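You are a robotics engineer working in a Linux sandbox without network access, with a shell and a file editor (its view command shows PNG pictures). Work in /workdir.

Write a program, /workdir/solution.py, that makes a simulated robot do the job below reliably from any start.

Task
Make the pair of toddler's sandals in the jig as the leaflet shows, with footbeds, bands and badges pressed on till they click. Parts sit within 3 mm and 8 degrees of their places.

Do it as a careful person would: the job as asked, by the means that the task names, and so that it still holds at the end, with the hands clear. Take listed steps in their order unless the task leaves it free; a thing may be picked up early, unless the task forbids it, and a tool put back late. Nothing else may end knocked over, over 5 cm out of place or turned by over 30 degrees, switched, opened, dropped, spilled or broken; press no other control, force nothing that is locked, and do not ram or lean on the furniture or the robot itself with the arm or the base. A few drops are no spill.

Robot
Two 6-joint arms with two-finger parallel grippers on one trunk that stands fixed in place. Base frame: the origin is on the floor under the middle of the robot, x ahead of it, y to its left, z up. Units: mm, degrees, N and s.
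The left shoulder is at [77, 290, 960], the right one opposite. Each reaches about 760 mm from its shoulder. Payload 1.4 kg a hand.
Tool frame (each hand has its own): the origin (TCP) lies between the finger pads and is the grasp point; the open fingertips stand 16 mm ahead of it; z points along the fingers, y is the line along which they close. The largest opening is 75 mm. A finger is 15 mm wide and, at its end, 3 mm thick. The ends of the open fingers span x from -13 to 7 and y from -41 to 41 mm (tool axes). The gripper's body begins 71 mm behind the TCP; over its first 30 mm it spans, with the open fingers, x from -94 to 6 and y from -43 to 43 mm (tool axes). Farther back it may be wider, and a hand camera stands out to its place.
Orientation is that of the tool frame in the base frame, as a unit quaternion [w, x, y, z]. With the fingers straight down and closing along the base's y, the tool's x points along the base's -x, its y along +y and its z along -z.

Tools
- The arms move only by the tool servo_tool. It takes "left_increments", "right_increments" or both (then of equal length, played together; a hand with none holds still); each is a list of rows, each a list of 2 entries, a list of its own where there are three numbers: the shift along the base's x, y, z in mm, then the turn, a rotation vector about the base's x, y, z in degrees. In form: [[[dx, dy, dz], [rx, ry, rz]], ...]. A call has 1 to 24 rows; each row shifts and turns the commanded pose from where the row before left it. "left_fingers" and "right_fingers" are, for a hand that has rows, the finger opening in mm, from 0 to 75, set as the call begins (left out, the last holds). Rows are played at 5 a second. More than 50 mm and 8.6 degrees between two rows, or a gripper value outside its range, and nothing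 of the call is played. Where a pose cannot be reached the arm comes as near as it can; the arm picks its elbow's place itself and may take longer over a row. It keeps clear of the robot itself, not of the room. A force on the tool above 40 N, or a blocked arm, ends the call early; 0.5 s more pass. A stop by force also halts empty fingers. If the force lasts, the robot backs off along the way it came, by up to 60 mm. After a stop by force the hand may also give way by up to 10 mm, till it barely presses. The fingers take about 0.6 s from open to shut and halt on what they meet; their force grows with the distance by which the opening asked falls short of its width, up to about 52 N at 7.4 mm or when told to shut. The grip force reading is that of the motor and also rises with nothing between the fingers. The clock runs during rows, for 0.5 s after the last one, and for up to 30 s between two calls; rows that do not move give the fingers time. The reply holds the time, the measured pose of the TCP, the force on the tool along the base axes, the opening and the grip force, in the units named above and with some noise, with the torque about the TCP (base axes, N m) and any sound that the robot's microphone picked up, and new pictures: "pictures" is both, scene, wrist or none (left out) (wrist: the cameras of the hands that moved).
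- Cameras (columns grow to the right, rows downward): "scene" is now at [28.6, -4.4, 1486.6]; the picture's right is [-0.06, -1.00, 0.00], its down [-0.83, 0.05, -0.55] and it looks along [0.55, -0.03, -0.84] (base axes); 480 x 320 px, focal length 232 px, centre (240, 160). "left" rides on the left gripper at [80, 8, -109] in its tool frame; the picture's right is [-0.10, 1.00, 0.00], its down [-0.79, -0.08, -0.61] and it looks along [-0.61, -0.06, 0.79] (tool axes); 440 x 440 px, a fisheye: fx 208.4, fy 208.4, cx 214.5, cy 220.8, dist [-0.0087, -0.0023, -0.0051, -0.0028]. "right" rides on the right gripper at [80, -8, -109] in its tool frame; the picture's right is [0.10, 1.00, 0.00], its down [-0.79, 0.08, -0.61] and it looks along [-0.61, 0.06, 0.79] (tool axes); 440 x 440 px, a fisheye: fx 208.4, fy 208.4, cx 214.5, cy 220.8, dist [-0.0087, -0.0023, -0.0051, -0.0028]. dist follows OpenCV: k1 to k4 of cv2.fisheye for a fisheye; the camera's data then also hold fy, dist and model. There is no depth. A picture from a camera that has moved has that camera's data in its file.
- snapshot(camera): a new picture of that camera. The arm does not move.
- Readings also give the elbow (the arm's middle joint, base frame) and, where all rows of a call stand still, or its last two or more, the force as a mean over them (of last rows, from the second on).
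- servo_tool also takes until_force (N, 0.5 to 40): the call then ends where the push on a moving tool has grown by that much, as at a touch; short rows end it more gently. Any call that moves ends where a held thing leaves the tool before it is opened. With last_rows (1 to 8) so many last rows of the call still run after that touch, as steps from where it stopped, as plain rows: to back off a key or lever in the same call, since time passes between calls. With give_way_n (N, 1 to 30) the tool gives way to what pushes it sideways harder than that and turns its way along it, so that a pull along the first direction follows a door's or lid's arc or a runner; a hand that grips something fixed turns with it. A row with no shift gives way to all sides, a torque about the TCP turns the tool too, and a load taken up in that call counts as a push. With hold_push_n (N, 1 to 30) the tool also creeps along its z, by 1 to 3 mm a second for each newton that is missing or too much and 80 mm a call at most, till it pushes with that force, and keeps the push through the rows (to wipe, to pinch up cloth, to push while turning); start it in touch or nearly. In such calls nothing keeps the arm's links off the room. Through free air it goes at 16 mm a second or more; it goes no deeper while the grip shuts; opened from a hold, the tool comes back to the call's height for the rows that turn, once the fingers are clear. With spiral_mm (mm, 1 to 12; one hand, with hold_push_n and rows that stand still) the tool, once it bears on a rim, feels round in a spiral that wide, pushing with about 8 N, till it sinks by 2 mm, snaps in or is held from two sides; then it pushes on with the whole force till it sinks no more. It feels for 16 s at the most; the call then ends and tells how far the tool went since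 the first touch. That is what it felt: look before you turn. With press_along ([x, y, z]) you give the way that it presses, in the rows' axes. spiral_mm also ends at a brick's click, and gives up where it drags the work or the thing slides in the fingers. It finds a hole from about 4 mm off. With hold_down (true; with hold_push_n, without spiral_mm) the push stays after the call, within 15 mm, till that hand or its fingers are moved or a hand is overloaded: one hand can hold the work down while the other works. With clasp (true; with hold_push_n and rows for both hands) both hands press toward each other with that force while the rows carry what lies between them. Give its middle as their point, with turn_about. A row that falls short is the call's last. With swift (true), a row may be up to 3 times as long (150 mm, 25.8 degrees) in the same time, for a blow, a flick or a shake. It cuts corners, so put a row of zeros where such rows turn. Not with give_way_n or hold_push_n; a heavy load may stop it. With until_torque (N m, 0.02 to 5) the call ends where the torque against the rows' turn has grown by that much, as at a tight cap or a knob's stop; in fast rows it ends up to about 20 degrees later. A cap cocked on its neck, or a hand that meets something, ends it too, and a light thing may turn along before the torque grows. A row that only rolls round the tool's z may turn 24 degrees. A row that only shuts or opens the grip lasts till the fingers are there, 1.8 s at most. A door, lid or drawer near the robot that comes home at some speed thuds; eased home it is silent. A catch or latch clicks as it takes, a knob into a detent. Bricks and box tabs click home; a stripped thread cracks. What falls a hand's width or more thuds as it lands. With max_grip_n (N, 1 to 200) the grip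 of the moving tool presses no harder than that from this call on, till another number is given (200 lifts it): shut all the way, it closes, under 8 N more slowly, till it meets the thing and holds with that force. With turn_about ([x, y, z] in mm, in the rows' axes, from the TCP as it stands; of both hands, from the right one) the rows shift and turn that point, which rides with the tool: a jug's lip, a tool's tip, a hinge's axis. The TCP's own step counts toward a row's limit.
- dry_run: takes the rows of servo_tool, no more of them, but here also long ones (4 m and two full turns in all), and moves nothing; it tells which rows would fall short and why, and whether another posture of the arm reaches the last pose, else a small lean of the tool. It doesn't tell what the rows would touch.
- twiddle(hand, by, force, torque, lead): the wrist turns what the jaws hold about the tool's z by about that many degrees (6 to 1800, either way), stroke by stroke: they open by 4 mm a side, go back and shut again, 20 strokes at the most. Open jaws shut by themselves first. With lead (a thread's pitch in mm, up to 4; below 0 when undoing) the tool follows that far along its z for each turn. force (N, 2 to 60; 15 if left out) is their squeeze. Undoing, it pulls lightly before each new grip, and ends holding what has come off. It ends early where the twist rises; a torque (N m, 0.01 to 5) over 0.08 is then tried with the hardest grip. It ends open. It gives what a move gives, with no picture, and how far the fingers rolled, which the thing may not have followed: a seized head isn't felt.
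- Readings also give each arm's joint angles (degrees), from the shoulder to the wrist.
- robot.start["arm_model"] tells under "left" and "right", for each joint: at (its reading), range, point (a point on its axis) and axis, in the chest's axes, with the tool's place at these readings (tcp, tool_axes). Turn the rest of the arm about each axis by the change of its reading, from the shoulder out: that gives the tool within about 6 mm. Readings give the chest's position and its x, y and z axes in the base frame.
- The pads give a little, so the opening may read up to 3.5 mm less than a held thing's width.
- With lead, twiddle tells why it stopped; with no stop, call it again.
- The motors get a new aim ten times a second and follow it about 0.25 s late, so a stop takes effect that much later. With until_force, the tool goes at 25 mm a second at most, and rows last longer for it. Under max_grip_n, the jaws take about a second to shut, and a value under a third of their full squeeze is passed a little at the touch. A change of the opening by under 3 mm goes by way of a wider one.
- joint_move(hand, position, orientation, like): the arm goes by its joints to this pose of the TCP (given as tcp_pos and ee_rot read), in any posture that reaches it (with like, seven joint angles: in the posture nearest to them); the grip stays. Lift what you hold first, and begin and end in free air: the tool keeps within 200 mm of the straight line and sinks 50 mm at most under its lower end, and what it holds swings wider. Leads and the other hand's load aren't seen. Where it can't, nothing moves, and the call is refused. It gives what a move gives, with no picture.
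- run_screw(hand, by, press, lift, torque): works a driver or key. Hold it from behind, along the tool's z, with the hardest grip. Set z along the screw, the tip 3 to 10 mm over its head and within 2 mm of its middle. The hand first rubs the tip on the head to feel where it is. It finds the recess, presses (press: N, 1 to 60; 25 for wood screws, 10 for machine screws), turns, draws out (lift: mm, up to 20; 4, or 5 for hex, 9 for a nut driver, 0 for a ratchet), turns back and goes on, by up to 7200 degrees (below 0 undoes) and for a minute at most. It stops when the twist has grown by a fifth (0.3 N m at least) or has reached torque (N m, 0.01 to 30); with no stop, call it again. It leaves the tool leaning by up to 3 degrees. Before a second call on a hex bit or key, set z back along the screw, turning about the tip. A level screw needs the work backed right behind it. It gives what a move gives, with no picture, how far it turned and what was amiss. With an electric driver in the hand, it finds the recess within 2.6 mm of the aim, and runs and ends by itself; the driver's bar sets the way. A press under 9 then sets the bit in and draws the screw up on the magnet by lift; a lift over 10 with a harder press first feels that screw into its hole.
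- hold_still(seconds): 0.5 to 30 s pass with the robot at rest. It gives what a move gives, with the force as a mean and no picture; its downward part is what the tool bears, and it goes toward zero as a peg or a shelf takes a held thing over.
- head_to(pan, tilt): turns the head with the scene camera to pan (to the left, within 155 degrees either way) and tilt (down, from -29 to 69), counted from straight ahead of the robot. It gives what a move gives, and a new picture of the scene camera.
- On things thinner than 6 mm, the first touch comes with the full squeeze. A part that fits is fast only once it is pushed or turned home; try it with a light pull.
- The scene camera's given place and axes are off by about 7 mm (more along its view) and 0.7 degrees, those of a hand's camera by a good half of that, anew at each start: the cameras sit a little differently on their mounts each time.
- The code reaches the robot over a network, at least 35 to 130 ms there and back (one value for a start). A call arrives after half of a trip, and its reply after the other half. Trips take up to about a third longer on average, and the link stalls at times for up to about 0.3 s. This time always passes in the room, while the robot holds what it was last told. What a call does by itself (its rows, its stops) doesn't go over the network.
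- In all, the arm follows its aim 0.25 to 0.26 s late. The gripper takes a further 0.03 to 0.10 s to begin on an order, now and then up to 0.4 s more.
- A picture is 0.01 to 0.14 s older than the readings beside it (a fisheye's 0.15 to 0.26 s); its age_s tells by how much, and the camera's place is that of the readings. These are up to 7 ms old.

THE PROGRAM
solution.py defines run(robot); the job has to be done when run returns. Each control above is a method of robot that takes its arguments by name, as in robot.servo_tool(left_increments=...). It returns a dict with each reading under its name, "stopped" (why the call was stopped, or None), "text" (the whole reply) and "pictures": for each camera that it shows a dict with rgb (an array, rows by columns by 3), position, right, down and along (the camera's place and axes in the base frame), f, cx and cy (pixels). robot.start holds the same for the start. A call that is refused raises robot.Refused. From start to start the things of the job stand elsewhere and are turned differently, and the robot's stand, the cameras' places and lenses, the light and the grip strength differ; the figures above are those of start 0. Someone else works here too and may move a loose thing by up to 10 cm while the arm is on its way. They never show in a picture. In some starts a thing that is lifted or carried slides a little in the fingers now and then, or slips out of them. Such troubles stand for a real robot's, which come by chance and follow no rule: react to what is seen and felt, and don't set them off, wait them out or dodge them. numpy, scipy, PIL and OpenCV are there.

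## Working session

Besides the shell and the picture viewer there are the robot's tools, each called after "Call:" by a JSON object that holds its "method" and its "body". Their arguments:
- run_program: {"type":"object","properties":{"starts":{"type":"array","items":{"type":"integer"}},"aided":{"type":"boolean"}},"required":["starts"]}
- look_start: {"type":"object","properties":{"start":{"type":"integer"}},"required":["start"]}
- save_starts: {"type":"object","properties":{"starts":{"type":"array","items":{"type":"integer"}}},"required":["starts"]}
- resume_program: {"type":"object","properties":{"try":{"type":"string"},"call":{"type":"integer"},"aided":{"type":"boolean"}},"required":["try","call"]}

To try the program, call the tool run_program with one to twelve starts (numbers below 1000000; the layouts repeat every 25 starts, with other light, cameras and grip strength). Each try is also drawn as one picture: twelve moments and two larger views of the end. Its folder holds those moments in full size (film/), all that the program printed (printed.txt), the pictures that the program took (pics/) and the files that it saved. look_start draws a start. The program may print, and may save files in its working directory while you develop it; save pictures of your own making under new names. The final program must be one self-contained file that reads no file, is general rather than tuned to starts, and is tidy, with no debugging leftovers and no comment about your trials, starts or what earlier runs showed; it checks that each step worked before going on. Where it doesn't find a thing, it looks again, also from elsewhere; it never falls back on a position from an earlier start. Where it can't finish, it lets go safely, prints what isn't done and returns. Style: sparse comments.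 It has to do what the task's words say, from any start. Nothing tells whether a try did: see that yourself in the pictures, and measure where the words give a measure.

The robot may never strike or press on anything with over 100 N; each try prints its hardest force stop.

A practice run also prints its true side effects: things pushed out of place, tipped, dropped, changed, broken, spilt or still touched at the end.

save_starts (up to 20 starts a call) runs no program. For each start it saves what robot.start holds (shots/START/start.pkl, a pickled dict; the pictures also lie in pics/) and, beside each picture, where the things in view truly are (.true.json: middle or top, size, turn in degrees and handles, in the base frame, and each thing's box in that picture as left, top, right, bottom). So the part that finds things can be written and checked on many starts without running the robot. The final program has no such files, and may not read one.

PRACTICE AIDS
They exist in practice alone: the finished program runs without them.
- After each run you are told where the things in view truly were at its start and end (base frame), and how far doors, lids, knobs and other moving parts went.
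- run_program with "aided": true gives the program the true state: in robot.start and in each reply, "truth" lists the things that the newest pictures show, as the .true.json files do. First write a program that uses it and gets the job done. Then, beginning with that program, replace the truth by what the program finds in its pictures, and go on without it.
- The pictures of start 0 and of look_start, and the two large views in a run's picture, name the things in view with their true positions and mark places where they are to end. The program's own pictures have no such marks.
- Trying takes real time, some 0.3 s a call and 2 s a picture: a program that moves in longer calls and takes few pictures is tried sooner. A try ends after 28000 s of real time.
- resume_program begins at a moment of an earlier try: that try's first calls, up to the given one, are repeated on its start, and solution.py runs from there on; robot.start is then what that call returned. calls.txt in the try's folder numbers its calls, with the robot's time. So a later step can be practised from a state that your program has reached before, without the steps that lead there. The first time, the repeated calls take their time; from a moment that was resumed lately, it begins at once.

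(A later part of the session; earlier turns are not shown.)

View /workdir/v/a.png

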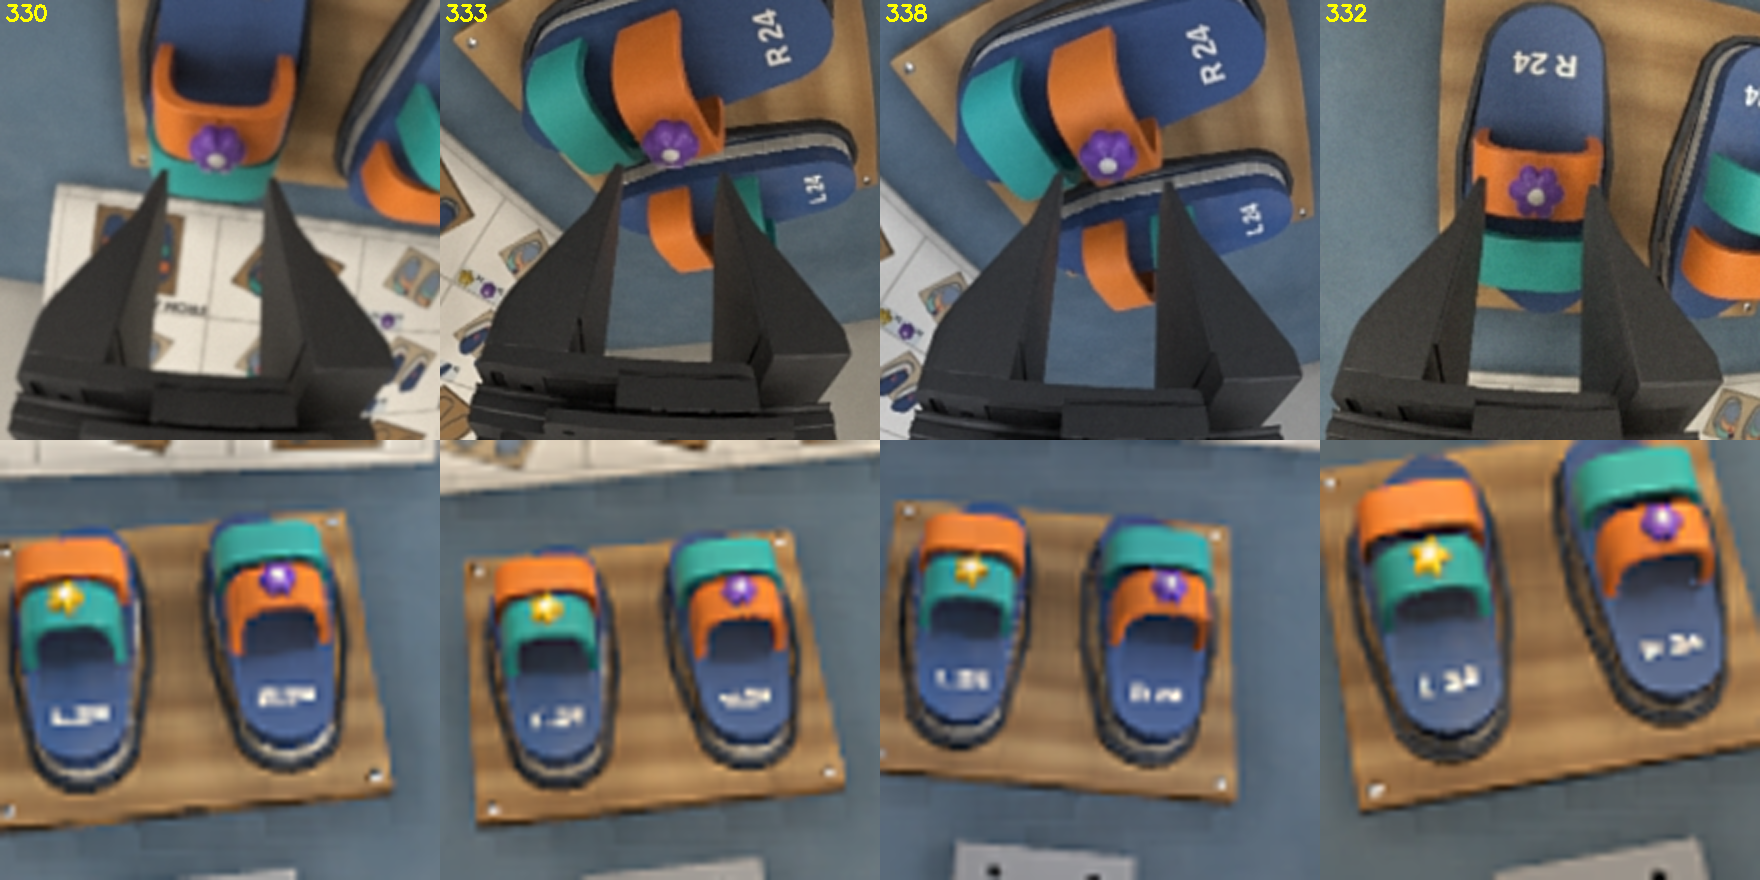

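```bash
cd /workdir && cat src/b_models.py src/e_parts.py
```

```text
# ---------------------------------------------------------------- shapes

CONTOUR, CREASE, MARK = range(3)


def circle(x, y, radius, count=28):
    a = np.arange(count) * 2 * np.pi / count
    return np.c_[x + radius * np.cos(a), y + radius * np.sin(a)]


def box(x, y, length, width):
    return np.array([[-1, -1], [1, -1], [1, 1], [-1, 1]]) * (length / 2, width / 2) + (x, y)


def mirrored(outline, side):
    return outline if side > 0 else (outline * (1, -1))[::-1]


def outward(outline):
    along = unit(np.roll(outline, -1, axis=0) - outline)
    return np.c_[along[:, 1], -along[:, 0]]


def widened(outline, by):
    after = outward(outline)
    before = np.roll(after, 1, axis=0)
    return outline + by * (before + after) / (1 + dot(before, after))[:, None]


def spread(a, b, step):
    count = max(1, round(size(b - a) / step))
    return a + (b - a) * (np.arange(count)[:, None] + 0.5) / count


def edge_samples(a, b, face, other_face, role, step):
    """Rows of point, direction, the normals of the two faces that meet there, role and length."""
    points = spread(a, b, step)
    rest = np.r_[unit(b - a), face, other_face, role, size(b - a) / len(points)]
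    return np.c_[points, np.tile(rest, (len(points), 1))]


def ring_samples(outline, z, face, role, step):
    corners = np.c_[outline, np.full(len(outline), z)]
    return [edge_samples(a, b, face, np.r_[n, 0], role, step)
            for a, b, n in zip(corners, np.roll(corners, -1, axis=0), outward(outline))]


class Prism:
    """Counter-clockwise outlines (holes clockwise) drawn out from low to high along a frame's z."""

    def __init__(self, outlines, low, high, frame=EYE):
        self.outlines, self.frame = [np.array(o, float) for o in outlines], frame
        flat = np.vstack(self.outlines)
        self.low, self.high = np.r_[flat.min(axis=0), low], np.r_[flat.max(axis=0), high]
        self.corners = put(frame, [(*p, z) for p in flat for z in (low, high)])
        self.scale = min(4, 1200 / np.ptp(flat, axis=0).max())
        self.grid = np.zeros(np.int32((self.high - self.low)[1::-1] * self.scale + 2), np.uint8)
        cv2.fillPoly(self.grid, [np.int32((o - self.low[:2]) * self.scale * 16) for o in self.outlines], 1, shift=4)

    def samples(self, step, top_only=False):
        rows = []
        for outline in self.outlines:
            rows += ring_samples(outline, self.high[2], UP, CREASE if top_only else CONTOUR, step)
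            if not top_only:
                rows += ring_samples(outline, self.low[2], -UP, CONTOUR, step)
                normals = np.c_[outward(outline), np.zeros(len(outline))]
                rows += [edge_samples(np.r_[p, self.low[2]], np.r_[p, self.high[2]], a, b, CONTOUR, step)
                         for p, a, b in zip(outline, np.roll(normals, 1, axis=0), normals)]
        rows = np.vstack(rows)
        rows[:, :12] = (rows[:, :12].reshape(-1, 4, 3) @ self.frame[:3, :3].T).reshape(-1, 12)
        rows[:, :3] += self.frame[:3, 3]
        return rows

    def blocks(self, T, eye, rays, limit):
        """Which of the stretches eye + rays * (0..limit) pass through the prism of a thing at T."""
        M = inv(T @ self.frame)
        start, rays = put(M, eye), rays @ M[:3, :3].T + 1e-9
        a, b = (self.low - start) / rays, (self.high - start) / rays
        enter = np.maximum(np.minimum(a, b).max(axis=1), 0)
        leave = np.minimum(np.maximum(a, b).min(axis=1), limit)
        hit = enter < leave
        t = np.linspace(enter[hit], leave[hit], 20)[..., None]
        cell = np.int32((start[:2] + t * rays[hit, :2] - self.low[:2]) * self.scale + 0.5)
        hit[hit] = self.grid[cell[..., 1], cell[..., 0]].any(axis=0)
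        return hit


class Shape:
    """A solid made of prisms. Its origin is at its bottom, and its x points to the toes once assembled.

    It looks the same after a turn by period. floor is how high its holder keeps it over the bench,
    and rests are the tilts at which it can come to lie when it falls.
    """

    def __init__(self, colour, prisms, period=360, step=1.5, marks=(), top_only=False, floor=0.0, rests=()):
        self.colour, self.prisms, self.period, self.floor, self.rests = colour, prisms, period, floor, rests
        self.corners = np.vstack([p.corners for p in prisms])
        low, high = self.corners.min(axis=0), self.corners.max(axis=0)
        self.middle, self.height = (low + high) / 2, high[2]
        self.radius = size(self.corners - self.middle).max()
        self.small = self.radius < 30
        self.planes = np.unique(ConvexHull(self.corners).equations.round(3), axis=0)
        rows = [p.samples(step, top_only) for p in prisms]
        for mark in marks:
            rows += ring_samples(mark[::-1], self.height, UP, MARK, 1.5)
        self.samples = np.vstack(rows)

    def blocks(self, T, eye, rays, limit=np.inf):
        return np.any([p.blocks(T, eye, rays, limit) for p in self.prisms], axis=0)

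    def distance(self, T, points):
        """Roughly how far the nearest of the points is from the hull."""
        return (put(inv(T), points) @ self.planes[:, :3].T + self.planes[:, 3]).max(axis=1).min()

    def twins(self):
        """The turns that leave the shape as it is."""
        return [at(0, 0, 0, yaw) for yaw in range(0, 360, self.period or 15)]


PLATE_HEIGHT, RIM_HEIGHT, SOLE_HEIGHT, BED_HEIGHT, POCKET, TAB = 12.0, 5.7, 18.0, 14.0, 7.0, 11.0
SEAT_X, SEAT_Y = 7.3, 62.1
MODULE_X, SQUEAKER_X, CUSHION_X, LOW_X, HIGH_X = 29.8, -16.1, -62.0, 27.9, -16.1
FOOT = cv2.convexHull(np.float32(np.vstack(
    [circle(-65, 0, 28.05, 48), circle(27.9, 0.2, 38.8, 60), circle(54.6, -10.85, 25.15, 44)])))[:, 0].astype(float)
RIM = np.array([(-93.9, 0), (-91.3, -11.8), (-84.5, -21.3), (-74.8, -27.2), (-9, -39.95), (40.6, -39.85),
                (63.9, -35.1), (73.3, -29.2), (78.8, -21), (80.8, -11.5), (79.2, -1.3), (66.4, 18.2), (57.4, 27.6),
                (46.4, 35.4), (40.2, 37.9), (28.4, 40.1), (-8.6, 40.1), (-74.8, 27.1), (-84.5, 21.2), (-91.3, 11.7)])
POCKETS = [box(MODULE_X, 0, 23.5, 31.4), circle(SQUEAKER_X, 0, 8.65), circle(CUSHION_X, 0, 13.7)]
SLOTS = [box(x, side * y, 21, 4.8) for x, y in ((LOW_X, 30.95), (HIGH_X, 26.5)) for side in (1, -1)]
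ACROSS = from_axes((0, 1, 0), (0, 0, 1), (1, 0, 0))
LENGTHWISE = from_axes((0, 0, 1), (1, 0, 0), (0, 1, 0))


def rounded(outline, height, bevel):
    return [Prism([outline], bevel, height - bevel), Prism([widened(outline, -bevel)], 0, height)]


def foot_shape(colour, height, marks, side):
    return Shape(colour, [Prism([mirrored(FOOT, side)], 0, height)], step=3, marks=marks, top_only=True)


def band_shape(colour, span, height, rise, marks=()):
    def arch(half, top):
        a = np.linspace(0, 1, 12) ** 1.6 * np.pi / 2
        a = np.r_[a / 2, np.pi / 2 - a[-2::-1] / 2][::2]
        quarter = np.c_[half * np.abs(np.cos(a)) ** 0.615, height - rise + (rise - height + top) * np.sin(a) ** 0.615]
        return np.vstack([(half, TAB), quarter, (quarter * (-1, 1))[-2::-1], (-half, TAB)])
    profile = np.vstack([arch(span / 2, height), arch(span / 2 - 6, height - 5.3)[::-1]])
    tabs = [Prism([box(0, side * (span / 2 - 3.5), 20, 4)], 0, TAB) for side in (1, -1)]
    return Shape(colour, [Prism([profile], -14, 14, ACROSS)] + tabs, period=180, marks=marks, rests=(90, 180))


def badge_shape(colour, lobes, notch):
    a = np.arange(6 * lobes) * np.pi / 3 / lobes
    reach = notch + (11 - notch) * np.abs(np.cos(a * lobes / 2)) ** (lobes < 6 and 1.5 or 0.8)
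    outline = np.c_[np.sin(a), -np.cos(a)] * reach[:, None]
    layers = [Prism([outline * scale], low, high) for scale, low, high in ((0.85, 6, 8.5), (1, 8.5, 12.5), (0.8, 12.5, 15))]
    return Shape(colour, layers + [Prism([circle(0, 0, 3.5, 12)], 0, 6)], 360 // lobes, 1, floor=11, rests=(44, 180))


def rim_shape(side):
    return Shape('rim', [Prism([mirrored(widened(RIM, 6.25), side), mirrored(RIM, side)[::-1]], 0, RIM_HEIGHT)], step=3)


def gripper_shape(width):
    back = np.array([(0, 17), (2.5, 16), (7, -2), (9.5, -20), (19, -38), (27, -48), (27, -60), (0, -60)])[::-1]
    blade = [(17, -6.5), (0, -20.5), (-27, -45), (-60, -80), (-60, 7), (17, 7)][::-1]
    prisms = [Prism([box(-40, 0, 108, 130)], -200, -48)]
    for side in (1, -1):
        prisms.append(Prism([mirrored((back + (width / 2, 0))[:, ::-1], side)[::-1, ::-1]], 2, 7.5, ACROSS))
        prisms.append(Prism([blade], side * (width / 2 + 1.5) - 1, side * (width / 2 + 1.5) + 1, LENGTHWISE))
    return prisms


def lattice(*spans):
    return np.array(list(itertools.product(*(np.linspace(*span) for span in spans))))


@functools.cache
def hand_points(width):
    """Points on the fingers, the gripper's body, the wrist and the camera, in the tool's frame."""
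    rows = ((16.5, -9, 3), (8, -14, 5), (-2, -23, 7), (-14, -34, 9), (-26, -46, 13), (-38, -60, 19), (-50, -85, 27))
    finger = np.array([(x, width / 2 + y, z) for z, far, thick in rows for x, y in
                       [(x, 0) for x in np.linspace(far, 7, 5)] + [(7, thick), (0, thick), (far, 3)]])
    return np.vstack([finger, finger * (1, -1, 1), lattice((-94, 6, 6), (-45, 45, 5), (-100, -65, 2)),
                      lattice((-80, -8, 3), (-38, 38, 3), (-200, -130, 3)), lattice((66, 96, 3), (-24, 24, 4), (-124, -96, 3)),
                      lattice((20, 50, 3), (-8, 8, 2), (-125, -110, 2))])


PLATE = Shape('wood', [Prism([box(0, 0, 216.7, 239.9)], 0.6, PLATE_HEIGHT - 0.6)], period=180, step=4)
NEXT_JOB = Shape('grey', [Prism([[(-190, -512), (-190, -900), (330, -900), (330, -680), (88, -524)]], 0, 30)], step=50)
BEYOND = Prism([[(-243, 512), (900, 512), (900, 1500), (-1200, 1500), (-1200, -1200), (-243, -1200)]], -1, 0)
HOLDER = Shape('grey', [Prism([box(0, 0, 31, 102)], 0, 16.5)])
LEAFLET = Shape('white', [Prism([[(0, -97), (265, 38), (265, 45), (0, 97)]], -210, 210, LENGTHWISE)], step=50)
MODULE = Shape('green', [Prism([box(0, 0, 21.6, 29.6)], 0.3, 15.7)], period=180, step=1, rests=(90,))
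SQUEAKER = Shape('yellow', rounded(circle(0, 0, 7.75), 16, 1.2), period=0, step=1, rests=(90,))
CUSHION = Shape('red', rounded(circle(0, 0, 12.7, 36), 16, 1.6), period=0, step=1, rests=(90,))

PINCH = np.array([-2.5, 0, 11.5])
TIP = 16.5
TIP_CORNERS = np.array([(-6, 0, 16.5), (4.5, 0, 16.5), (6.8, 0, 15.4)])
# The outline of a finger as its camera sees it, from the pad's far edge round the tip to its back.
FINGER = np.array([(-43.9, 1.98, -27), (-19.7, 0.37, 0), (-5.85, 0.41, 16.43), (4.38, 0.4, 16.27),
                   (6.55, 2.33, 15.31), (4.4, 6.74, -2), (7.34, 9.17, -20), (5.78, 18.71, -38)])
MOUNT = {1: from_axes((-0.0974, 0.9952, 0.0002), (-0.7871, -0.0769, -0.6121), (-0.6091, -0.0598, 0.7908),
                      (80.11, 7.82, -108.79)),
         -1: from_axes((0.097, 0.9953, 0.0001), (-0.7871, 0.0768, -0.612), (-0.6092, 0.0593, 0.7908),
                       (80.07, -7.85, -110.04))}


# ---------------------------------------------------------------- the parts list

LEANS = (12, 20, 4, 28, -5, 34, 40, 45, -14, 49, -24, 55, -33, 61, 67)
Grip = collections.namedtuple('Grip', 'x y yaw width tips final skew', defaults=[True, 0])


class Grasp:
    """A grip with the fingers at one lean.

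    T is the tool's pose in the piece's frame, and squared is that once the pads have turned a skewed piece.
    The grip on a piece that has tipped over is given in a level frame.
    """

    def __init__(self, grip, lean, level=EYE):
        self.width, self.final, self.lean, self.turning = grip.width, grip.final, lean, level is not EYE
        T = hand_pose((grip.x, grip.y, 0), grip.yaw, lean) @ pose(-PINCH)
        self.squared = level @ lifted(T, grip.tips - put(T, TIP_CORNERS)[:, 2].min())
        self.T = at(grip.x, grip.y, 0, grip.skew) @ at(-grip.x, -grip.y, 0) @ self.squared
        self.opening, self.excess = min(grip.width + 18 + abs(grip.skew), 75), 3 + abs(grip.skew) / 2
        self.cost = abs(lean - 14) / 30 + max(-lean, 0) / 12 + abs(grip.skew) / 5


class Piece(Part):
    """A part of the sandals: where it belongs on its support, and how it is handled.

    entry is how far above its seat it first meets the support. A grip that is not final only
    serves to move it about the bench. pads are points on its top to press on. hooks are rounds
    (x, y, radius) whose edge a fingertip can draw it by; those of no radius are pockets.
    """

    def __init__(self, belief, name, shape, support, seat, entry, grips, pads=((0, 0),), hooks=(), clicks=False):
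        super().__init__(belief, name, shape)
        self.support, self.seat, self.entry, self.clicks = support, seat, entry, clicks
        self.grasps = [Grasp(grip, lean) for lean in LEANS for grip in grips]
        self.pads, self.hooks = [(x, y, shape.height) for x, y in pads], hooks
        self.side = 1 if name.startswith('left') else -1
        self.last_seen = self.ground = None
        self.covered = False

    def goal(self):
        return self.support.pose() @ self.seat

    def astray(self):
        """How far each corner is from its place."""
        T, goal, corners = self.pose(), self.goal(), self.shape.corners
        turn = heading(T) - heading(goal)
        return size(put(T, corners) - put(goal @ at(0, 0, 0, turn - wrap(turn, self.shape.period or 0.01)), corners))

    def standing(self):
        """Whether it stands on the bench as it was delivered."""
        return self.ground is not None and tilt_of(self.pose()) < 6 and abs(self.pose()[2, 3] - TABLE - self.shape.floor) < 2

    def tipped(self):
        return tilt_of(self.pose()) > 40

    def turning_grasps(self):
        """Grasps whose jaws close along a line that the tipped piece can be righted about."""
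        T, small = self.pose(), self.shape.small
        corners = put(T, self.shape.corners)
        low, height = corners[:, 2].min(), np.ptp(corners[:, 2])
        lines = [np.cross(UP, T[:3, 2])] if tilt_of(T) < 150 else [T[:3, 1], T[:3, 0]][:1 + small]
        for (x, y, _), turn, tips, lean in itertools.product(
                lines, (-90, 90), (max(height / 2 - 7, 2), height - 8)[:1 + small], range(-38, 53, 6)):
            level = at(*self.centre()[:2], low, np.degrees(np.arctan2(y, x)) + turn)
            yield Grasp(Grip(0, 0, 0, np.ptp(corners @ level[:3, 1]), tips, False), lean, inv(T) @ level)

    def stack(self):
        """The piece and all that it will rest on."""
        return [self] + (self.support.stack() if isinstance(self.support, Piece) else [self.support])

    def lose(self):
        self.last_seen = self.centre()
        self.base = self.holder = None


def across(shape, yaw, tips):
    """The grip on a small shape where it is widest."""
    x, y, _ = put(at(0, 0, 0, -yaw), shape.corners).T
    return Grip(*put(at(0, 0, 0, yaw), (x[np.abs(y) > y.max() - 0.05].mean(), 0, 0))[:2], yaw, np.ptp(y), tips)


def parts_list(belief, jig):
    """The pieces in the leaflet's order."""
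    steps = [[] for _ in range(6)]
    for side, word, low, high, badge in ((1, 'left', 'orange', 'teal', ('star', 'yellow', 5, 6.5)),
                                         (-1, 'right', 'teal', 'orange', ('flower', 'purple', 6, 8.3))):
        def add(step, name, *details, **options):
            steps[step].append(Piece(belief, f'{word} {name}', *details, **options))
            return steps[step][-1]

        def waist(tips):
            return [Grip(-30, 0, yaw, 64.5, tips) for yaw in (0, 180)]

        pads = [(6, 0), (52, -20 * side), (-83, 0)]
        sole = add(0, 'sole', foot_shape('white', SOLE_HEIGHT, POCKETS, side), jig,
                   at(SEAT_X, side * SEAT_Y, PLATE_HEIGHT), RIM_HEIGHT, waist(8.5), pads, [(MODULE_X, 0, 0), (CUSHION_X, 0, 0)])
        for name, shape, x, yaws in (('light module', MODULE, MODULE_X, (0, 90)), ('squeaker', SQUEAKER, SQUEAKER_X, (0,)),
                                     ('heel cushion', CUSHION, CUSHION_X, (0,))):
            add(1, name, shape, sole, at(x, 0, SOLE_HEIGHT - POCKET), POCKET,
                [across(shape, yaw, POCKET + 1) for yaw in yaws], hooks=[(0, 0, size(shape.corners[:, :2]).max())])
        bed = add(2, 'footbed', foot_shape('blue', BED_HEIGHT, SLOTS, side), sole, at(0, 0, SOLE_HEIGHT), 9,
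                  waist(3), pads, [(-65, 0, 28), (-15, 0, 34), (28, 0, 39), (55, -11 * side, 25)], clicks=True)
        for step, name, shape, x, span, tips in (
                (3, 'low band', band_shape(low, 69, 46, 29.4), LOW_X, 69, 16),
                (4, 'high band', band_shape(high, 60, 58, 37.7, [circle(0, 0, 4, 16)]), HIGH_X, 60, 23)):
            band = add(step, name, shape, bed, at(x, 0, BED_HEIGHT - TAB), TAB,
                       [Grip(0, 0, 0, span, tips), Grip(0, 8 - span / 2, 90, 28, shape.height - 22, False)]
                       + [Grip(0, -6, 90, 28, shape.height - 15, False, skew) for skew in (0, -24, 24)], clicks=True)
        shape = badge_shape(*badge[1:])
        add(5, f'{badge[0]} badge', shape, band, at(0, 0, band.shape.height - 6), 6,
            [across(shape, yaw + shape.period / 4 * (badge[2] % 2), 7.5) for yaw in range(0, 360, np.gcd(shape.period, 180))],
            clicks=True)
    return [piece for step in steps for piece in step]
```

```bash
cd /workdir && cat src/g_plan.py
```

```text
# ---------------------------------------------------------------- planning

def awkwardness(point):
    """How far a place is from where either arm works best."""
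    return abs(np.hypot(point[0] - 60, abs(point[1]) - 300) - 385)


class Planner(Bench):
    """Chooses arms, grasps and spots."""
    margin = 5.0

    def cost(self, arm, T, width, things, margin=None):
        """How awkward it is to have the hand at T; infinite where it cannot be there."""
        margin = margin or self.margin
        if size(T[:2, 3] - self.arms[arm.side > 0].rest[:2, 3]) < 260 + 2 * margin:
            return np.inf
        if not (arm.reaches(T, margin) and arm.reaches(lifted(T, 55), margin) and self.in_sight(arm, T, T[:3, 3])):
            return np.inf
        room = self.room(T, width, things)
        if room < margin / 4 - 0.5 or put(T, TIP_CORNERS)[:, 2].min() - abs(T[2, 1]) * width / 2 < TABLE + 0.5:
            return np.inf
        q, span = arm.joints(T)
        strain = (q[5] / 110) ** 2 + max(span - 480, 0) / 30 + 12 * T[2, 1] ** 2 * (width > 0)
        sight = put(T, np.linspace(PINCH, MOUNT[arm.side][:3, 3], 16)[1:])
        return 6 / np.clip(room, 0.5, 12) + strain + 1.5 * self.mishaps(arm, T) + 4 * (clearance(sight, things, T) < 0)

    def cheapest(self, arm, piece, where, G, width, things, margin=None):
        """The least cost of holding the piece at a place with the tool at G, and the twin pose that has it."""
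        # A badge is best kept turned as its holder has it.
        return min(((self.cost(arm, where @ twin @ G, width, things, margin) + 10 * bool(k and piece.shape.floor), twin)
                    for k, twin in enumerate(piece.shape.twins())), key=lambda item: item[0])

    def around(self, piece):
        """What the hand must keep clear of at the piece."""
        in_place = size(piece.pose()[:3, 3] - piece.goal()[:3, 3]) < 25 and not piece.tipped()
        things = self.things(piece.stack() if in_place else [piece])
        return [thing for thing in things if thing[0] is not HOLDER or not (piece.shape.floor and piece.standing())]

    def holds(self, piece, where, things, choices=None):
        """The costs of the arms and grasps that can have the piece at a place."""
        costs = {(arm, grasp): self.cheapest(arm, piece, where, grasp.T, grasp.opening, things)[0] + grasp.cost
                 for arm, grasp in choices or itertools.product(self.arms, piece.grasps)}
        return {choice: cost for choice, cost in costs.items() if cost < np.inf}

    def places(self, piece):
        """Places on the bench, the handiest first."""
        here = piece.centre()[:2]
        places = [here] + [put(self.jig, (x, y, 0))[:2] for x in range(-200, 161, 20) for y in range(-460, 461, 20)]
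        return sorted((p for p in places if awkwardness(p) < 170),
                      key=lambda p: size(p - here) / 4 + size(p - self.jig[:2, 3]) / 4 + awkwardness(p))

    def spots(self, piece):
        """Free poses in which the piece can stand on the bench."""
        things = self.things([piece])
        for least, stride in ((16, 2), (8, 1)):
            for place, yaw in itertools.product(self.places(piece)[::stride], range(0, piece.shape.period or 1, 20)):
                spot = at(*place, TABLE, yaw) @ pose(-piece.shape.middle * (1, 1, 0))
                if self.space(piece.shape, spot, things) > least:
                    yield spot

    def stations(self, arm, piece):
        """Free places, each turned the way that lets the hand lean far both forward and back."""
        things, hands = self.things([piece]), [Grasp(Grip(0, 0, 0, 0, 4), lean).T for lean in (-32, 46)]
        for least, place, swing in itertools.product((38, 22), self.places(piece)[::2], (0, -45, 45, -90, 90)):
            station = at(*place, TABLE, arm.bearing(place) + swing)
            if (all(self.cost(arm, station @ T, 75, things) < 5 for T in hands)
                    and self.space(piece.shape, station, things) > least):
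                yield station

    def righted(self, arm, piece, grasp, station):
        """The cost and the pose of laying a piece down at a station, as upright as that grasp allows."""
        shape, things, choices = piece.shape, self.things([piece]), []
        for lean in range(-46, 59, 4):
            T = station @ Grasp(Grip(0, 0, 0, 0, 1), lean).T
            T = lifted(T, max(TABLE - put(T @ inv(grasp.T), shape.corners)[:, 2].min(), 0))
            tilt = tilt_of(T @ inv(grasp.T))
            fall = min(abs(tilt - rest) for rest in shape.rests + (0,) * (not shape.floor))
            choices.append((tilt / 10 + fall / (8 if shape.small else 4), T))
        return min(((cost + self.cost(arm, T, grasp.opening, things) / 3, T @ inv(grasp.T)) for cost, T in choices),
                   key=lambda choice: choice[0])

    def plan_turn(self, piece):
        """An arm, a grasp and a spot that right a tipped piece, or else bring it to where that can be done."""
        plans, things = [], self.around(piece)
        for arm in self.arms:
            takes = [(self.cost(arm, piece.pose() @ grasp.T, grasp.opening, things), grasp) for grasp in piece.turning_grasps()]
            takes = [take for take in takes if take[0] < np.inf]
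            for station in itertools.islice(self.stations(arm, piece), 1 if takes else 0):
                for cost, grasp in takes:
                    more, spot = self.righted(arm, piece, grasp, station)
                    plans.append((cost / 3 + more + (piece.pose() @ grasp.T)[2, 3] / 5, arm, grasp, spot))
        return min((plan for plan in plans if plan[0] < np.inf), key=lambda plan: plan[0], default=[None])[1:]

    def plan(self, piece):
        """An arm and a grasp for the piece, and a spot where it must be taken anew, if any."""
        if not piece.tipped():
            return self.plan_fit(piece)
        return piece.shape.floor and self.plan_fit(piece) or self.plan_turn(piece)

    def plan_fit(self, piece):
        takes = self.holds(piece, piece.pose(), self.around(piece))
        gives = self.holds(piece, piece.goal(), self.things(piece.stack()),
                           [(arm, grasp) for arm in self.arms for grasp in piece.grasps if grasp.final])
        # The wrist yields when leaning fingers press down.
        gives = {choice: cost + max(choice[1].lean - 20, 0) / 4 for choice, cost in gives.items()}
        plans = [(takes[choice] + gives[choice], *choice, None) for choice in takes if choice in gives]
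        loss = min([plan[0] for plan in plans], default=np.inf) - min(takes.values(), default=0) - min(gives.values(), default=0)
        # A badge cannot stand on the bench.
        if takes and gives and loss > 4.5 and not piece.shape.floor:
            choices = sorted(takes, key=takes.get)[:8] + sorted(gives, key=gives.get)[:5]
            for spot in self.spots(piece):
                costs = self.holds(piece, spot, self.things([piece]), choices)
                first = [(takes[choice] + costs[choice], *choice) for choice in costs if choice in takes]
                second = [gives[choice] + costs[choice] for choice in costs if choice in gives]
                if first and second:
                    cost, arm, grasp = min(first, key=lambda item: item[0])
                    plans.append((cost + min(second) + 3, arm, grasp, spot))
                if len(plans) > 8:
                    break
        return min(plans, key=lambda plan: plan[0], default=[None])[1:]

    def pointing(self, point, things, way=STILL[:3], yaw=None):
        """The cost, arm and pose that put the shut fingertips on a point and draw them along a way."""
        best = np.inf, None, None
        for arm, lean, spin in itertools.product(self.arms, (8, 22, 35, 45, 52, 58, 63, 67), (0, 90, -90)):
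            for swing in (0, -45, 45, -90, 90) if yaw is None else [wrap(yaw - arm.bearing(point))]:
                penalty = lean / (25 if way.any() else 8) + abs(swing) / 60 + abs(spin) / 90
                if penalty < best[0]:
                    T = hand_pose(point, arm.bearing(point) + swing, lean) @ pose((0, 0, -TIP), (0, 0, spin))
                    T = lifted(T, point[2] - put(T, TIP_CORNERS)[:, 2].min())
                    cost = penalty + self.cost(arm, T, 0, things, min(self.margin, 3))
                    for share in (1, 0.5):
                        cost += cost < best[0] and self.cost(arm, pose(way * share) @ T, 0, things, 1.8 * self.margin) / 2
                    best = min(best, (cost, arm, T), key=lambda item: item[0])
        return best

    def strokes(self, piece):
        """Points to hook the piece at, ways to draw it, where it ends then and the yaw that the hand needs."""
        things, start = self.things([piece]), piece.pose()
        least = min(8, self.space(piece.shape, start, things) - 1)
        beyond = 3 + self.margin * (1.8 if piece.shape.small else 0.8)
        for (x, y, radius), side, turn in itertools.product(() if piece.tipped() else piece.hooks, range(0, 360, 20), (0, -30, 30)):
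            ray = put(at(x, y, piece.shape.height - 5, side), lattice((radius * 0.6, radius * 1.4 + 16, 32), (0, 0, 1), (0, 0, 1)))
            point = next((p for p in ray if not radius or piece.shape.distance(EYE, [p]) > beyond), None)
            if point is None or turn and radius < 20:
                continue
            yaw, end = heading(start) + side + turn, start
            step = put(at(0, 0, 0, yaw), (-10, 0, 0))
            for count in range(1, 10 if radius else 13):
                end = dragged(end, point if radius else (x, y, 0), piece.shape.middle, piece.shape.radius / 2, step)
                if self.space(piece.shape, end, things) < least:
                    break
                if count % 3 == 0:
                    yield put(start, point), step * (count + 0.5 + beyond / 10), end, yaw if radius else None

    def plan_drag(self, piece):
        """An arm, its pose at the piece and a way that draw the piece to where a hand can take it."""
        things, choices = self.things([piece]), []
        for point, way, end, yaw in sorted(self.strokes(piece), key=lambda stroke: awkwardness(stroke[2][:2, 3])):
            cost, arm, T = self.pointing(point, things, way, yaw)
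            if arm:
                takes = self.holds(piece, end, things)
                ease = min(takes.values()) - min(len(takes), 8) if takes else 20
                choices.append((ease + awkwardness(end[:2, 3]) / 30 + cost / 2 + size(way) / 100, arm, T, way, end))
            if len(choices) > 25:
                break
        return min(choices, key=lambda choice: choice[0], default=[None])[1:]

    def plan_room(self, piece):
        """A neighbour that is in the piece's way, an arm and a grasp for it, and a spot to move it to."""
        loose = [p for p in self.known() if p is not piece and not p.done and not p.shape.floor]
        for other in sorted(loose, key=lambda p: size(p.centre() - piece.centre()) + p.shape.radius)[:7]:
            here, other.base = other.base, None
            plan = self.plan(piece)
            other.base = here
            takes = plan and self.holds(other, other.pose(), self.around(other))
            for spot in self.spots(other) if takes else ():
                if min(size(spot[:2, 3] - T[:2, 3]) for T in (piece.pose(), plan[2]) if T is not None) > 170:
                    costs = self.holds(other, spot, self.things([other]), takes)
                    if costs and min(costs.values()) < 3:
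                        return other, *min(costs, key=lambda choice: costs[choice] + takes[choice]), spot
        return None
```

```bash
cd /workdir && cat src/f_bench.py
```

```text
# ---------------------------------------------------------------- the bench

WALL = 540.0
BADGE_SPACING = 61.0
Sighting = collections.namedtuple('Sighting', 'score shape T weight')


def clearance(points, things, T):
    """How far the points keep from the things around a hand at T."""
    return min((shape.distance(where, points) for shape, where in things
                if size(put(where, shape.middle) - T[:3, 3]) < 170 + shape.radius), default=np.inf)


class Bench:
    """What is known about the jig and the things around it, and the looking that tells it."""

    def __init__(self, robot):
        self.robot, self.belief = robot, Belief()
        self.arms = [Arm(robot, self.belief, name) for name in ('left', 'right')]
        self.pieces, self.fixed, self.obstacles, self.failures = [], [], {}, []
        self.vantages = itertools.cycle(((0, 0, 300), (40, -70, 260), (-30, 60, 240)))
        self.busy = self.jig = self.leaflet = None

    def park(self, arm):
        self.go(arm, arm.rest, width=75)

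    def go(self, arm, T, **options):
        """Take the hand to T, round the leaflet; a load is carried low, a bare hand goes over everything."""
        load = put(arm.held.local(), arm.held.shape.samples[::4, :3]) if arm.held else np.zeros((0, 3))
        points = np.vstack([hand_points(round(arm.width) if arm.held else 75), load])
        things = self.things([arm.held]) + self.rims()
        top = max([put(where, shape.corners)[:, 2].max() for shape, where in things] + [TABLE + 65])

        def rise(P):
            placed = put(P, points)
            if not arm.held:
                return max(top + 25 - placed[:, 2].min(), 0)
            under = relief[tuple(np.clip(np.int32(placed[:, :2].T / 5 + 200), 0, 399))]
            return 20 + arm.held.shape.radius / 10 + (under - placed[:, 2]).max()

        relief = np.full((400, 400), TABLE)
        for shape, where in things if arm.held else ():
            corners = put(where, shape.corners)
            mask = cv2.fillConvexPoly(np.zeros((400, 400), np.uint8), cv2.convexHull(np.int32(corners[:, 1::-1] / 5 + 200)), 1)
            relief = np.maximum(relief, cv2.dilate(mask, cv2.getStructuringElement(cv2.MORPH_ELLIPSE, (11, 11))) * corners[:, 2].max())
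        arm.travel(T, rise, lambda P: self.inside(put(P, points)) > 15, **options)

    def inside(self, points):
        """How far the points keep from the wall and the leaflet."""
        if self.jig is None:
            return np.inf
        return min(WALL - put(inv(self.jig), points)[:, 1].max(), LEAFLET.distance(self.leaflet, points) - 6)

    def in_sight(self, arm, T, point):
        """Whether the camera of a hand at T sees the point past the robot's own platform."""
        x, y, z = put(inv(arm.world(self.belief.x)), np.linspace(put(T, MOUNT[arm.side][:3, 3]), point, 24)).T
        return not np.any((x < 166) & (np.abs(y) < 450) & (z < 850))

    def mishaps(self, arm, T):
        """How often things have lately gone wrong with the hand over that place, turned that way."""
        return sum(hand is arm and size(F[:2, 3] - T[:2, 3]) < 20 and size(gap(F, T)[3:]) < 6 for hand, F in self.failures)

    def use(self, arm):
        """Get the other arm out of the way."""
        if self.busy not in (None, arm):
            self.park(self.busy)
        self.busy = arm

    def find_jig(self):
        for pan in (None, 0, 25, -25):
            reply = self.robot.snapshot(camera='scene') if pan is None else self.robot.head_to(pan=pan, tilt=58)
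            rgb = reply['pictures']['scene']['rgb'] + 1.0
            view = View(reply['pictures']['scene'], np.median(rgb / rgb.sum(axis=2, keepdims=True), axis=(0, 1)))
            score, T = self.match_plate(view, [], at(490, 0, TABLE), 450)
            if score > 0.7:
                return self.set_jig(T, view)
        raise Trouble('the jig is not in sight')

    def match_plate(self, view, solids, near, within):
        found = [match_blob(view, blob, PLATE, TABLE, solids) for blob in view.blobs('wood') if blob.sum() > 600]
        found = [(score, at(*T[:3, 3], wrap(heading(T), 180))) for score, T in found]
        return max((item for item in found if size(gap(near, item[1]) * (1, 1, 0, 0, 0, within / 20)) < within),
                   key=lambda item: item[0], default=(0, EYE))

    def set_jig(self, T, view):
        self.jig = T
        self.fixed = [Part(self.belief, 'jig', PLATE, T)]
        self.fixed += [Part(self.belief, 'rim', rim_shape(side), T @ at(SEAT_X, side * SEAT_Y, PLATE_HEIGHT))
                       for side in (1, -1)]
        self.pieces = parts_list(self.belief, self.fixed[0])
        self.obstacles = {NEXT_JOB: T}
        for arm in self.arms:
            arm.pivot = T
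        self.arms[0].rest = hand_pose((270, min(T[1, 3] + WALL - 130, 480), 1020), 10, 8)
        # The leaflet's stand is what hides the bench behind the jig.
        grid = np.mgrid[0:view.light.shape[1]:2, 0:view.light.shape[0]:2].reshape(2, -1).T
        x, y = put(inv(T), view.on_level(grid, TABLE))[:, :2].T
        grid = grid[(x > 120) & (x < 340) & (np.abs(y) < 330)]
        rays, seen = view.rays(grid), view.like('table')[grid[:, 1], grid[:, 0]] < 0.5
        p = climb(lambda p: overlap(LEAFLET.blocks(T @ at(p[0], p[1], 0, p[2]), view.T[:3, 3], rays), seen),
                  np.array([255.0, 0, 0]), (2, 3, 0.6), (4,) * 7 + (2, 2, 2, 1, 1, 1))[1]
        self.leaflet = T @ at(p[0], p[1], 0, p[2])

    def viewpoint(self, arm, point, distance, swing, lean, roll=0.0):
        """A tool pose whose camera has the point in clear view, below the fingers."""
        back = np.array([0.24, 0, -0.97]) * distance - (80, 0, -109)
        return hand_pose(point, arm.bearing(point) + swing, lean, roll) @ pose(back)

    def calibrate(self, arm):
        """Learn the camera's mount from the fingers and the arm's errors from views of the jig."""
        self.use(arm)
        centre = put(self.jig, (-10, 0, PLATE_HEIGHT))
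        views = [self.viewpoint(arm, centre, *choice) for choice in itertools.product(
            (280, 240), (0, -35, 35, -70, 70), (5, 15, 25, 35, 45), (0, -12, 12))]
        views = [T for T in views if T[2, 3] > TABLE + 115 and self.room(T, 75, []) > 40]
        for k in range(6):
            ranked = sorted(views, key=lambda T: 8 * T[2, 2] - arm.doubt(T)) if k else views
            self.go(arm, next(T for T in ranked if arm.reaches(T, 10)))
            view = arm.snapshot()
            if k < 2:
                track(arm, view, [], reaches=(12, 10, 8, 6, 4, 3, 2, 2), fingers=True)
            if k == 0:
                score, T = self.match_plate(view, arm.solids(), self.jig, 90)
                if score > 0.6:
                    self.belief.x[arm.stand] += gap(T, self.jig)
            track(arm, view, self.fixed[:1], self.fixed, reaches=(24, 18, 12, 8, 6, 4, 3, 2))
            track(arm, view, self.fixed[1:], fingers=k > 1)

    def known(self):
        return [piece for piece in self.pieces if piece.base is not None]

    def things(self, ignore):
        return [(p.shape, p.pose()) for p in self.known() + self.fixed[:1] if p not in ignore] + list(self.obstacles.items())

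    def rims(self):
        return [(rim.shape, rim.pose()) for rim in self.fixed[1:]]

    def room(self, T, width, things):
        """How far a hand at T keeps from the wall, the leaflet, the bench and the things on it."""
        points = put(T, hand_points(round(width)))
        return min(self.inside(points), points[hand_points(round(width))[:, 2] < -30, 2].min() - TABLE,
                   clearance(points, things, T))

    def space(self, shape, T, things, floor=TABLE):
        """How far a shape that lies at T keeps from the things around it and from the bench's edges."""
        def outline(shape, T):
            return put(T, shape.samples[::3, :3]) * (1, 1, 0) + (0, 0, floor + 4)

        points = outline(shape, T)
        x, y, _ = put(inv(self.jig), points).T
        gaps = [self.inside(points), x.min() + 240, 510 - y.max()]
        for other, where in things:
            if size(put(where, other.middle) - T[:3, 3]) < other.radius + shape.radius + 50:
                gaps += [other.distance(where, points), shape.distance(T, outline(other, where))]
        return min(gaps)

    def look_at(self, point, distance, swings=(0, -25, 25, -50, 50)):
        """Bring a camera to where it sees the point well; returns that arm and the view."""
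        arms = sorted(self.arms, key=lambda a: abs(point[1] - 300 * a.side) - 150 * (a is self.busy))
        for mishaps, arm in itertools.product((0, 2, np.inf), arms):
            for farther, lean, swing in itertools.product((0, 50, 110), (8, 16, 24, 32, 40, 48), swings):
                T = self.viewpoint(arm, point, distance + farther, swing, lean)
                if (arm.reaches(T, 8) and T[2, 3] > TABLE + 75 and self.in_sight(arm, T, point)
                        and self.mishaps(arm, T) <= mishaps and self.room(T, 75, self.things([])) > 20):
                    self.use(arm)
                    self.go(arm, T, width=75)
                    return arm, arm.snapshot()
        raise Trouble('no camera gets a view of that place')

    def on_bench(self, point):
        x, y, _ = put(inv(self.jig), point)
        return -260 < x < 300 and -610 < y < 530 and LEAFLET.distance(self.leaflet, [point]) > -5

    def backdrop(self, colour):
        """What may be taken for a piece of that colour: the leaflet, and the floor and wall beyond the bench."""
        return [(BEYOND, self.jig), (LEAFLET, self.leaflet)] * (colour == 'white')

    def sightings(self, arm, view, shapes, near=None, within=np.inf):
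        """For each blob in the view that no known piece explains, the shapes that it may be."""
        found, solids, eye = [], arm.solids(), view.T[:3, 3]
        for colour in sorted({shape.colour for shape in shapes}):
            known = [(p.shape, p.pose()) for p in self.known() if p.shape.colour == colour]
            for blob in view.blobs(colour, self.backdrop(colour)):
                pixels = np.argwhere(blob)[:, ::-1]
                point = view.on_level(pixels.mean(axis=0), TABLE + 15)
                area = len(pixels) * (size(point - eye) / view.focal[0]) ** 2
                if not self.on_bench(point) or (near is not None and size(point[:2] - near[:2]) > within):
                    continue
                if hidden(eye, view.rays(pixels[::len(pixels) // 60 + 1]), np.inf, known).mean() > 0.3:
                    continue
                for shape in shapes:
                    if shape.colour == colour and 0.2 < area / shape.radius ** 2 < 5:
                        score, T = match_blob(view, blob, shape, TABLE + shape.floor, solids + self.backdrop(colour))
                        rays = put(T, shape.corners) - eye
                        shown = np.mean(view.shows(view.project(eye + rays)) & ~hidden(eye, rays, 1, solids))
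                        if score > 0.4:
                            found.append(Sighting(score, shape, T, shown ** 3 * (350 / size(T[:3, 3] - eye)) ** 2))
        return found

    def survey(self):
        """Look over the whole bench and share out the blobs among the missing pieces."""
        found, wanted = [], [piece for piece in self.pieces if piece.base is None]
        dx, dy, distance = next(self.vantages)
        for y, x in ((380, -130), (380, 110), (170, 110), (130, -130), (-130, -130), (-170, 110), (-390, 110), (-390, -130)):
            arm, view = self.look_at(put(self.jig, (x + dx, y + dy, 0)), distance)
            found += self.sightings(arm, view, {piece.shape for piece in wanted})
        places = []
        for item in sorted(found, key=lambda item: -item.weight * item.score ** 6):
            same = [place for place in places if place[0].shape.colour == item.shape.colour
                    and size(place[0].T[:2, 3] - item.T[:2, 3]) < 14 + 0.45 * item.shape.radius]
            same[0].append(item) if same else places.append([item])
        flowers = [place[0].T[:2, 3] for place in places if place[0].shape.colour == 'purple']
        scores, poses = np.zeros((len(places), len(wanted))), {}
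        for (k, place), (n, piece) in itertools.product(enumerate(places), enumerate(wanted)):
            items = [item for item in place if item.shape is piece.shape]
            if items:
                T = poses[k, n] = items[0].T
                weights = np.array([item.weight * item.score ** 4 for item in items])
                scores[k, n] = weights @ [item.score for item in items] / (weights.sum() + 0.02)
                scores[k, n] += 2e-5 * piece.side * put(inv(self.jig), T[:3, 3])[1]
                if piece.shape.floor:
                    # The badges stand side by side in their holder.
                    scores[k, n] += 0.3 * any(abs(size(T[:2, 3] - flower) - BADGE_SPACING) < 9 for flower in flowers)
        for k, n in zip(*linear_sum_assignment(np.where(scores > 0.45, scores, 0), maximize=True)):
            if scores[k, n] > 0.45:
                self.sight(wanted[n], poses[k, n])
                say('survey', wanted[n].name, scores[k, n], poses[k, n][:3, 3], heading(poses[k, n]))
        badges = [piece.centre() for piece in self.known() if piece.shape.floor]
        if len(badges) == 2 and HOLDER not in self.obstacles:
            self.obstacles[HOLDER] = at(*np.mean(badges, axis=0)[:2], TABLE, heading(self.jig))

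    def sight(self, piece, T):
        if piece.shape.floor:
            T = at(*T[:3, 3], heading(self.jig))
        piece.locate(T, (6, 6, 0.2, 0.1, 0.1, 8 * bool(piece.shape.period)))
        piece.ground = TABLE + (HOLDER.height if piece.shape.floor else 0)

    def resight(self, arm, view, piece):
        """Look for a missing piece near where it was."""
        found = self.sightings(arm, view, [piece.shape], piece.last_seen, 190)
        best = max(found, key=lambda item: item.score * item.weight ** 0.1, default=None)
        say('resight', piece.name, [(round(item.score, 2), round(item.weight, 2), item.T[:3, 3]) for item in found])
        if best and best.score > 0.56 and best.weight > 0.3:
            self.sight(piece, best.T)

    def register(self, arm, view, reaches):
        """Fit the jig and what is built in it."""
        parts = self.fixed + [p for p in self.pieces if p.done and not (p.shape.small or p.covered)]
        track(arm, view, parts, self.known(), reaches)
        say('watch', {p.name: p.share and round(float(p.share), 2) for p in parts}, self.belief.x[arm.local])

    def stray(self, arm, view, shape, near, lines):
        """The silhouette of the likeliest blob of the shape's colour that no known piece explains.

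        It must lie near that point and on the earlier lines of sight.
        """
        eye, found = view.T[:3, 3], []
        ignore = [(p.shape, nudge(p.pose(), np.r_[shift, 0, 0, 0])) for p in self.known() if p.shape.colour == shape.colour
                  for shift in lattice((-2, 2, 2), (-2, 2, 2), (-2, 2, 2))] + self.backdrop(shape.colour)
        for blob in view.blobs(shape.colour, ignore):
            ray = unit(view.rays(np.argwhere(blob)[:, ::-1]).mean(axis=0))
            point = meeting(lines + [(eye, ray)])
            area = blob.sum() * (size(point - eye) / view.focal[0] / shape.radius) ** 2
            if (0.25 < area < 8 and self.on_bench(point) and size(point[:2] - near[:2]) < 190 and -15 < point[2] - TABLE < 130
                    and size(np.cross(point - eye, ray)) < 6 + shape.radius / 2):
                found.append((blob.sum() / (size(point[:2] - near[:2]) + 60), blob))
        if found:
            return Silhouette(view, max(found, key=lambda item: item[0])[1], arm.solids() + ignore, self.things([]))

    def hunt(self, piece):
        """Look from three sides for a piece that may have tipped over or landed on something."""
        shape, near, views, looks, lines = piece.shape, piece.last_seen, [], [], []
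        for distance, swings in ((270, (0, -25, 25, -50, 50)), (180, (-45, -30, -15, 0, 25)), (180, (45, 30, 15, 0, -25)),
                                 (150, (0, -15, 15, -30, 30))):
            arm, view = self.look_at(near, distance, swings)
            if size(near[:2] - self.jig[:2, 3]) < 200:
                self.register(arm, view, (7, 5, 4, 3, 2, 2))
            look = self.stray(arm, view, shape, near, lines)
            if look and look.seen.any():
                views.append(view)
                looks.append(look)
                lines.append(look.line(look.seen))
                near = meeting(lines)
        if len(looks) < 2:
            return
        on_plate = int(PLATE.distance(self.jig, [(*near[:2], TABLE + 5)]) < 0)
        floor = TABLE + PLATE_HEIGHT * on_plate

        def likeliest(tilts, resting):
            upright = match_views(looks, shape, (0,), floor, resting)
            tipped = match_views(looks, shape, tilts, floor, resting) if tilts else upright
            say('hunt', piece.name, len(looks), resting, upright[0], tipped[0], put(upright[1], shape.middle), heading(upright[1]), put(tipped[1], shape.middle), tipped[1][:3, 2])
            return upright if upright[0] > tipped[0] - (0.06 if shape.small and not (resting or shape.floor) else 0.03) else tipped

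        score, T = likeliest((10, 35, 60, 90) + (130, 170) * (180 in shape.rests), False)
        for other in self.pieces:
            if other.shape.colour == shape.colour and not (other is piece or other.done or shape.small):
                rival, where = match_views(looks, other.shape, (0,), floor, False)
                say('rival', other.name, rival, score)
                if rival > max(score + 0.02, 0.8):
                    piece.last_seen = None if other.base is None else other.centre()
                    self.sight(other, at(*where[:2, 3], TABLE, heading(where)))
                    raise Trouble(f'that is the {other.name}')
        resting = self.space(shape, T, self.things(self.fixed[:on_plate]) + self.rims(), floor) > -1
        if resting:
            score, T = likeliest(shape.rests, True)
        if shape in (MODULE, SQUEAKER) and upside_down(views, shape, T):
            T = T @ pose((0, 0, shape.height), (0, 180, 0))
        if score > 0.55:
            turn = heading(T) - heading(self.jig)
            piece.locate(T @ at(0, 0, 0, wrap(turn, shape.period or 360) - turn), (1.5, 1.5, 1, 1, 1, 3))
            piece.ground = TABLE if resting and not on_plate else None
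            if tilt_of(T) < 10 and abs(T[2, 3] - TABLE - shape.floor) < 5 and not on_plate:
                self.sight(piece, at(*T[:2, 3], TABLE + shape.floor, heading(T)))

    def find(self, piece):
        if piece.last_seen is not None:
            self.hunt(piece)
        if piece.base is None:
            self.survey()
        if piece.base is None:
            raise Trouble(f'the {piece.name} is not in sight')

    def tint(self, arm, view, piece):
        """How much of a piece the view shows, and how much of that has its colour."""
        points = put(piece.pose(), (piece.shape.samples[::2, :3] - piece.shape.middle) * 0.85 + piece.shape.middle)
        pixels, eye = view.project(points), view.T[:3, 3]
        solids = arm.solids() + [(p.shape, p.pose()) for p in self.known() if p is not piece]
        shown = view.shows(pixels) & ~hidden(eye, points - eye, 1, solids)
        return shown.mean(), sample(view.like(piece.shape.colour), pixels[shown]).mean() if shown.any() else 0.0

    def notice(self, arm, view):
        """Keep up with loose pieces that someone has moved."""
        for piece in [p for p in self.known() if not p.done and not p.holder and size(p.centre() - view.T[:3, 3]) < 300]:
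            shown, tint = self.tint(arm, view, piece)
            if shown > 0.7 and tint < 0.08:
                say('gone', piece.name)
                piece.lose()
                self.resight(arm, view, piece)

    def fitted(self, arm, view, piece):
        """The share of the piece's edges that the last fit found; none where its colour is missing."""
        return (piece.share or 0.0) * (self.tint(arm, view, piece)[1] > 0.15)

    def confirm(self, arm, view, piece):
        """Fit a loose piece to the view, where it is believed to lie or else where its colour shows."""
        def fits(least):
            saved = self.belief.save()
            parts = [piece] + self.fixed[:int(size(piece.centre()[:2] - self.jig[:2, 3]) < 260)]
            track(arm, view, parts, self.known() + self.fixed, (9, 6, 4, 3, 2, 2))
            say('confirm', piece.name, piece.share or 0, piece.centre(), 'tint', self.tint(arm, view, piece))
            if self.fitted(arm, view, piece) > least:
                return True
            self.belief.restore(saved)
            piece.lose()

        standing = piece.standing()
        if self.tint(arm, view, piece)[0] < 0.2 or fits(0.5 if not standing else 0.6 if piece.shape.small else 0.72):
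            return
        if standing:
            self.resight(arm, view, piece)
        if piece.base is None or not fits(0.5):
            raise Trouble(f'the {piece.name} is not where it was')

    def refit(self, arm, view, piece, sigma):
        """Fit a piece that may have slid up or down and shifted by about sigma."""
        others = [p for p in self.known() if p.done or not piece.holder]
        saved, back = self.belief.save(), (arm.tool() if piece.holder else EYE)[:3, :3].T
        up, right = np.r_[back @ UP, 0, 0, 0], np.r_[0, 0, 0, back @ view.T[:3, 0]]
        # A piece that stays put in the hand looks the same each time, so only its first picture counts.
        seen = piece.share is not None
        track(arm, view, [piece], others, (3, 2, 2))
        share, extent = self.fitted(arm, view, piece), piece.extent
        best = share + 0.1, share, saved if seen else self.belief.save(), None
        for shift, pitch in itertools.product((0, -3.5, 3.5, -7, 7), (0,) if piece.shape.small else (0, -9, 9)):
            if best[0] > 0.9 + 0.1 * (shift == pitch == 0):
                break
            self.belief.restore(saved)
            # The outline of a small piece tells next to nothing of its distance and its tilt.
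            noise = np.minimum(sigma, (0.7, 0.7, 0.7, 0.5, 0.5, 9)) if piece.shape.small else sigma
            self.belief.loosen(piece.cells, np.vstack([np.diag(noise), 2.5 * up]))
            self.belief.x[piece.cells] += up * shift + right * pitch
            track(arm, view, [piece], others, (7, 4, 3, 2))
            share = self.fitted(arm, view, piece)
            score = share * min(1, (piece.extent + 3) / (extent + 1))
            best = max(best, (score, share, self.belief.save(), (shift, pitch)), key=lambda fit: fit[0])
        piece.share = best[1]
        self.belief.restore(best[2])
        say('refit', piece.name, best[1], best[3], self.belief.x[piece.cells])

    def examine(self, piece):
        if len(self.failures) > 1 and not piece.shape.small:
            piece.lose()
            self.find(piece)
        arm, view = self.look_at(piece.centre(), 190)
        self.confirm(arm, view, piece)
        self.notice(arm, view)
```

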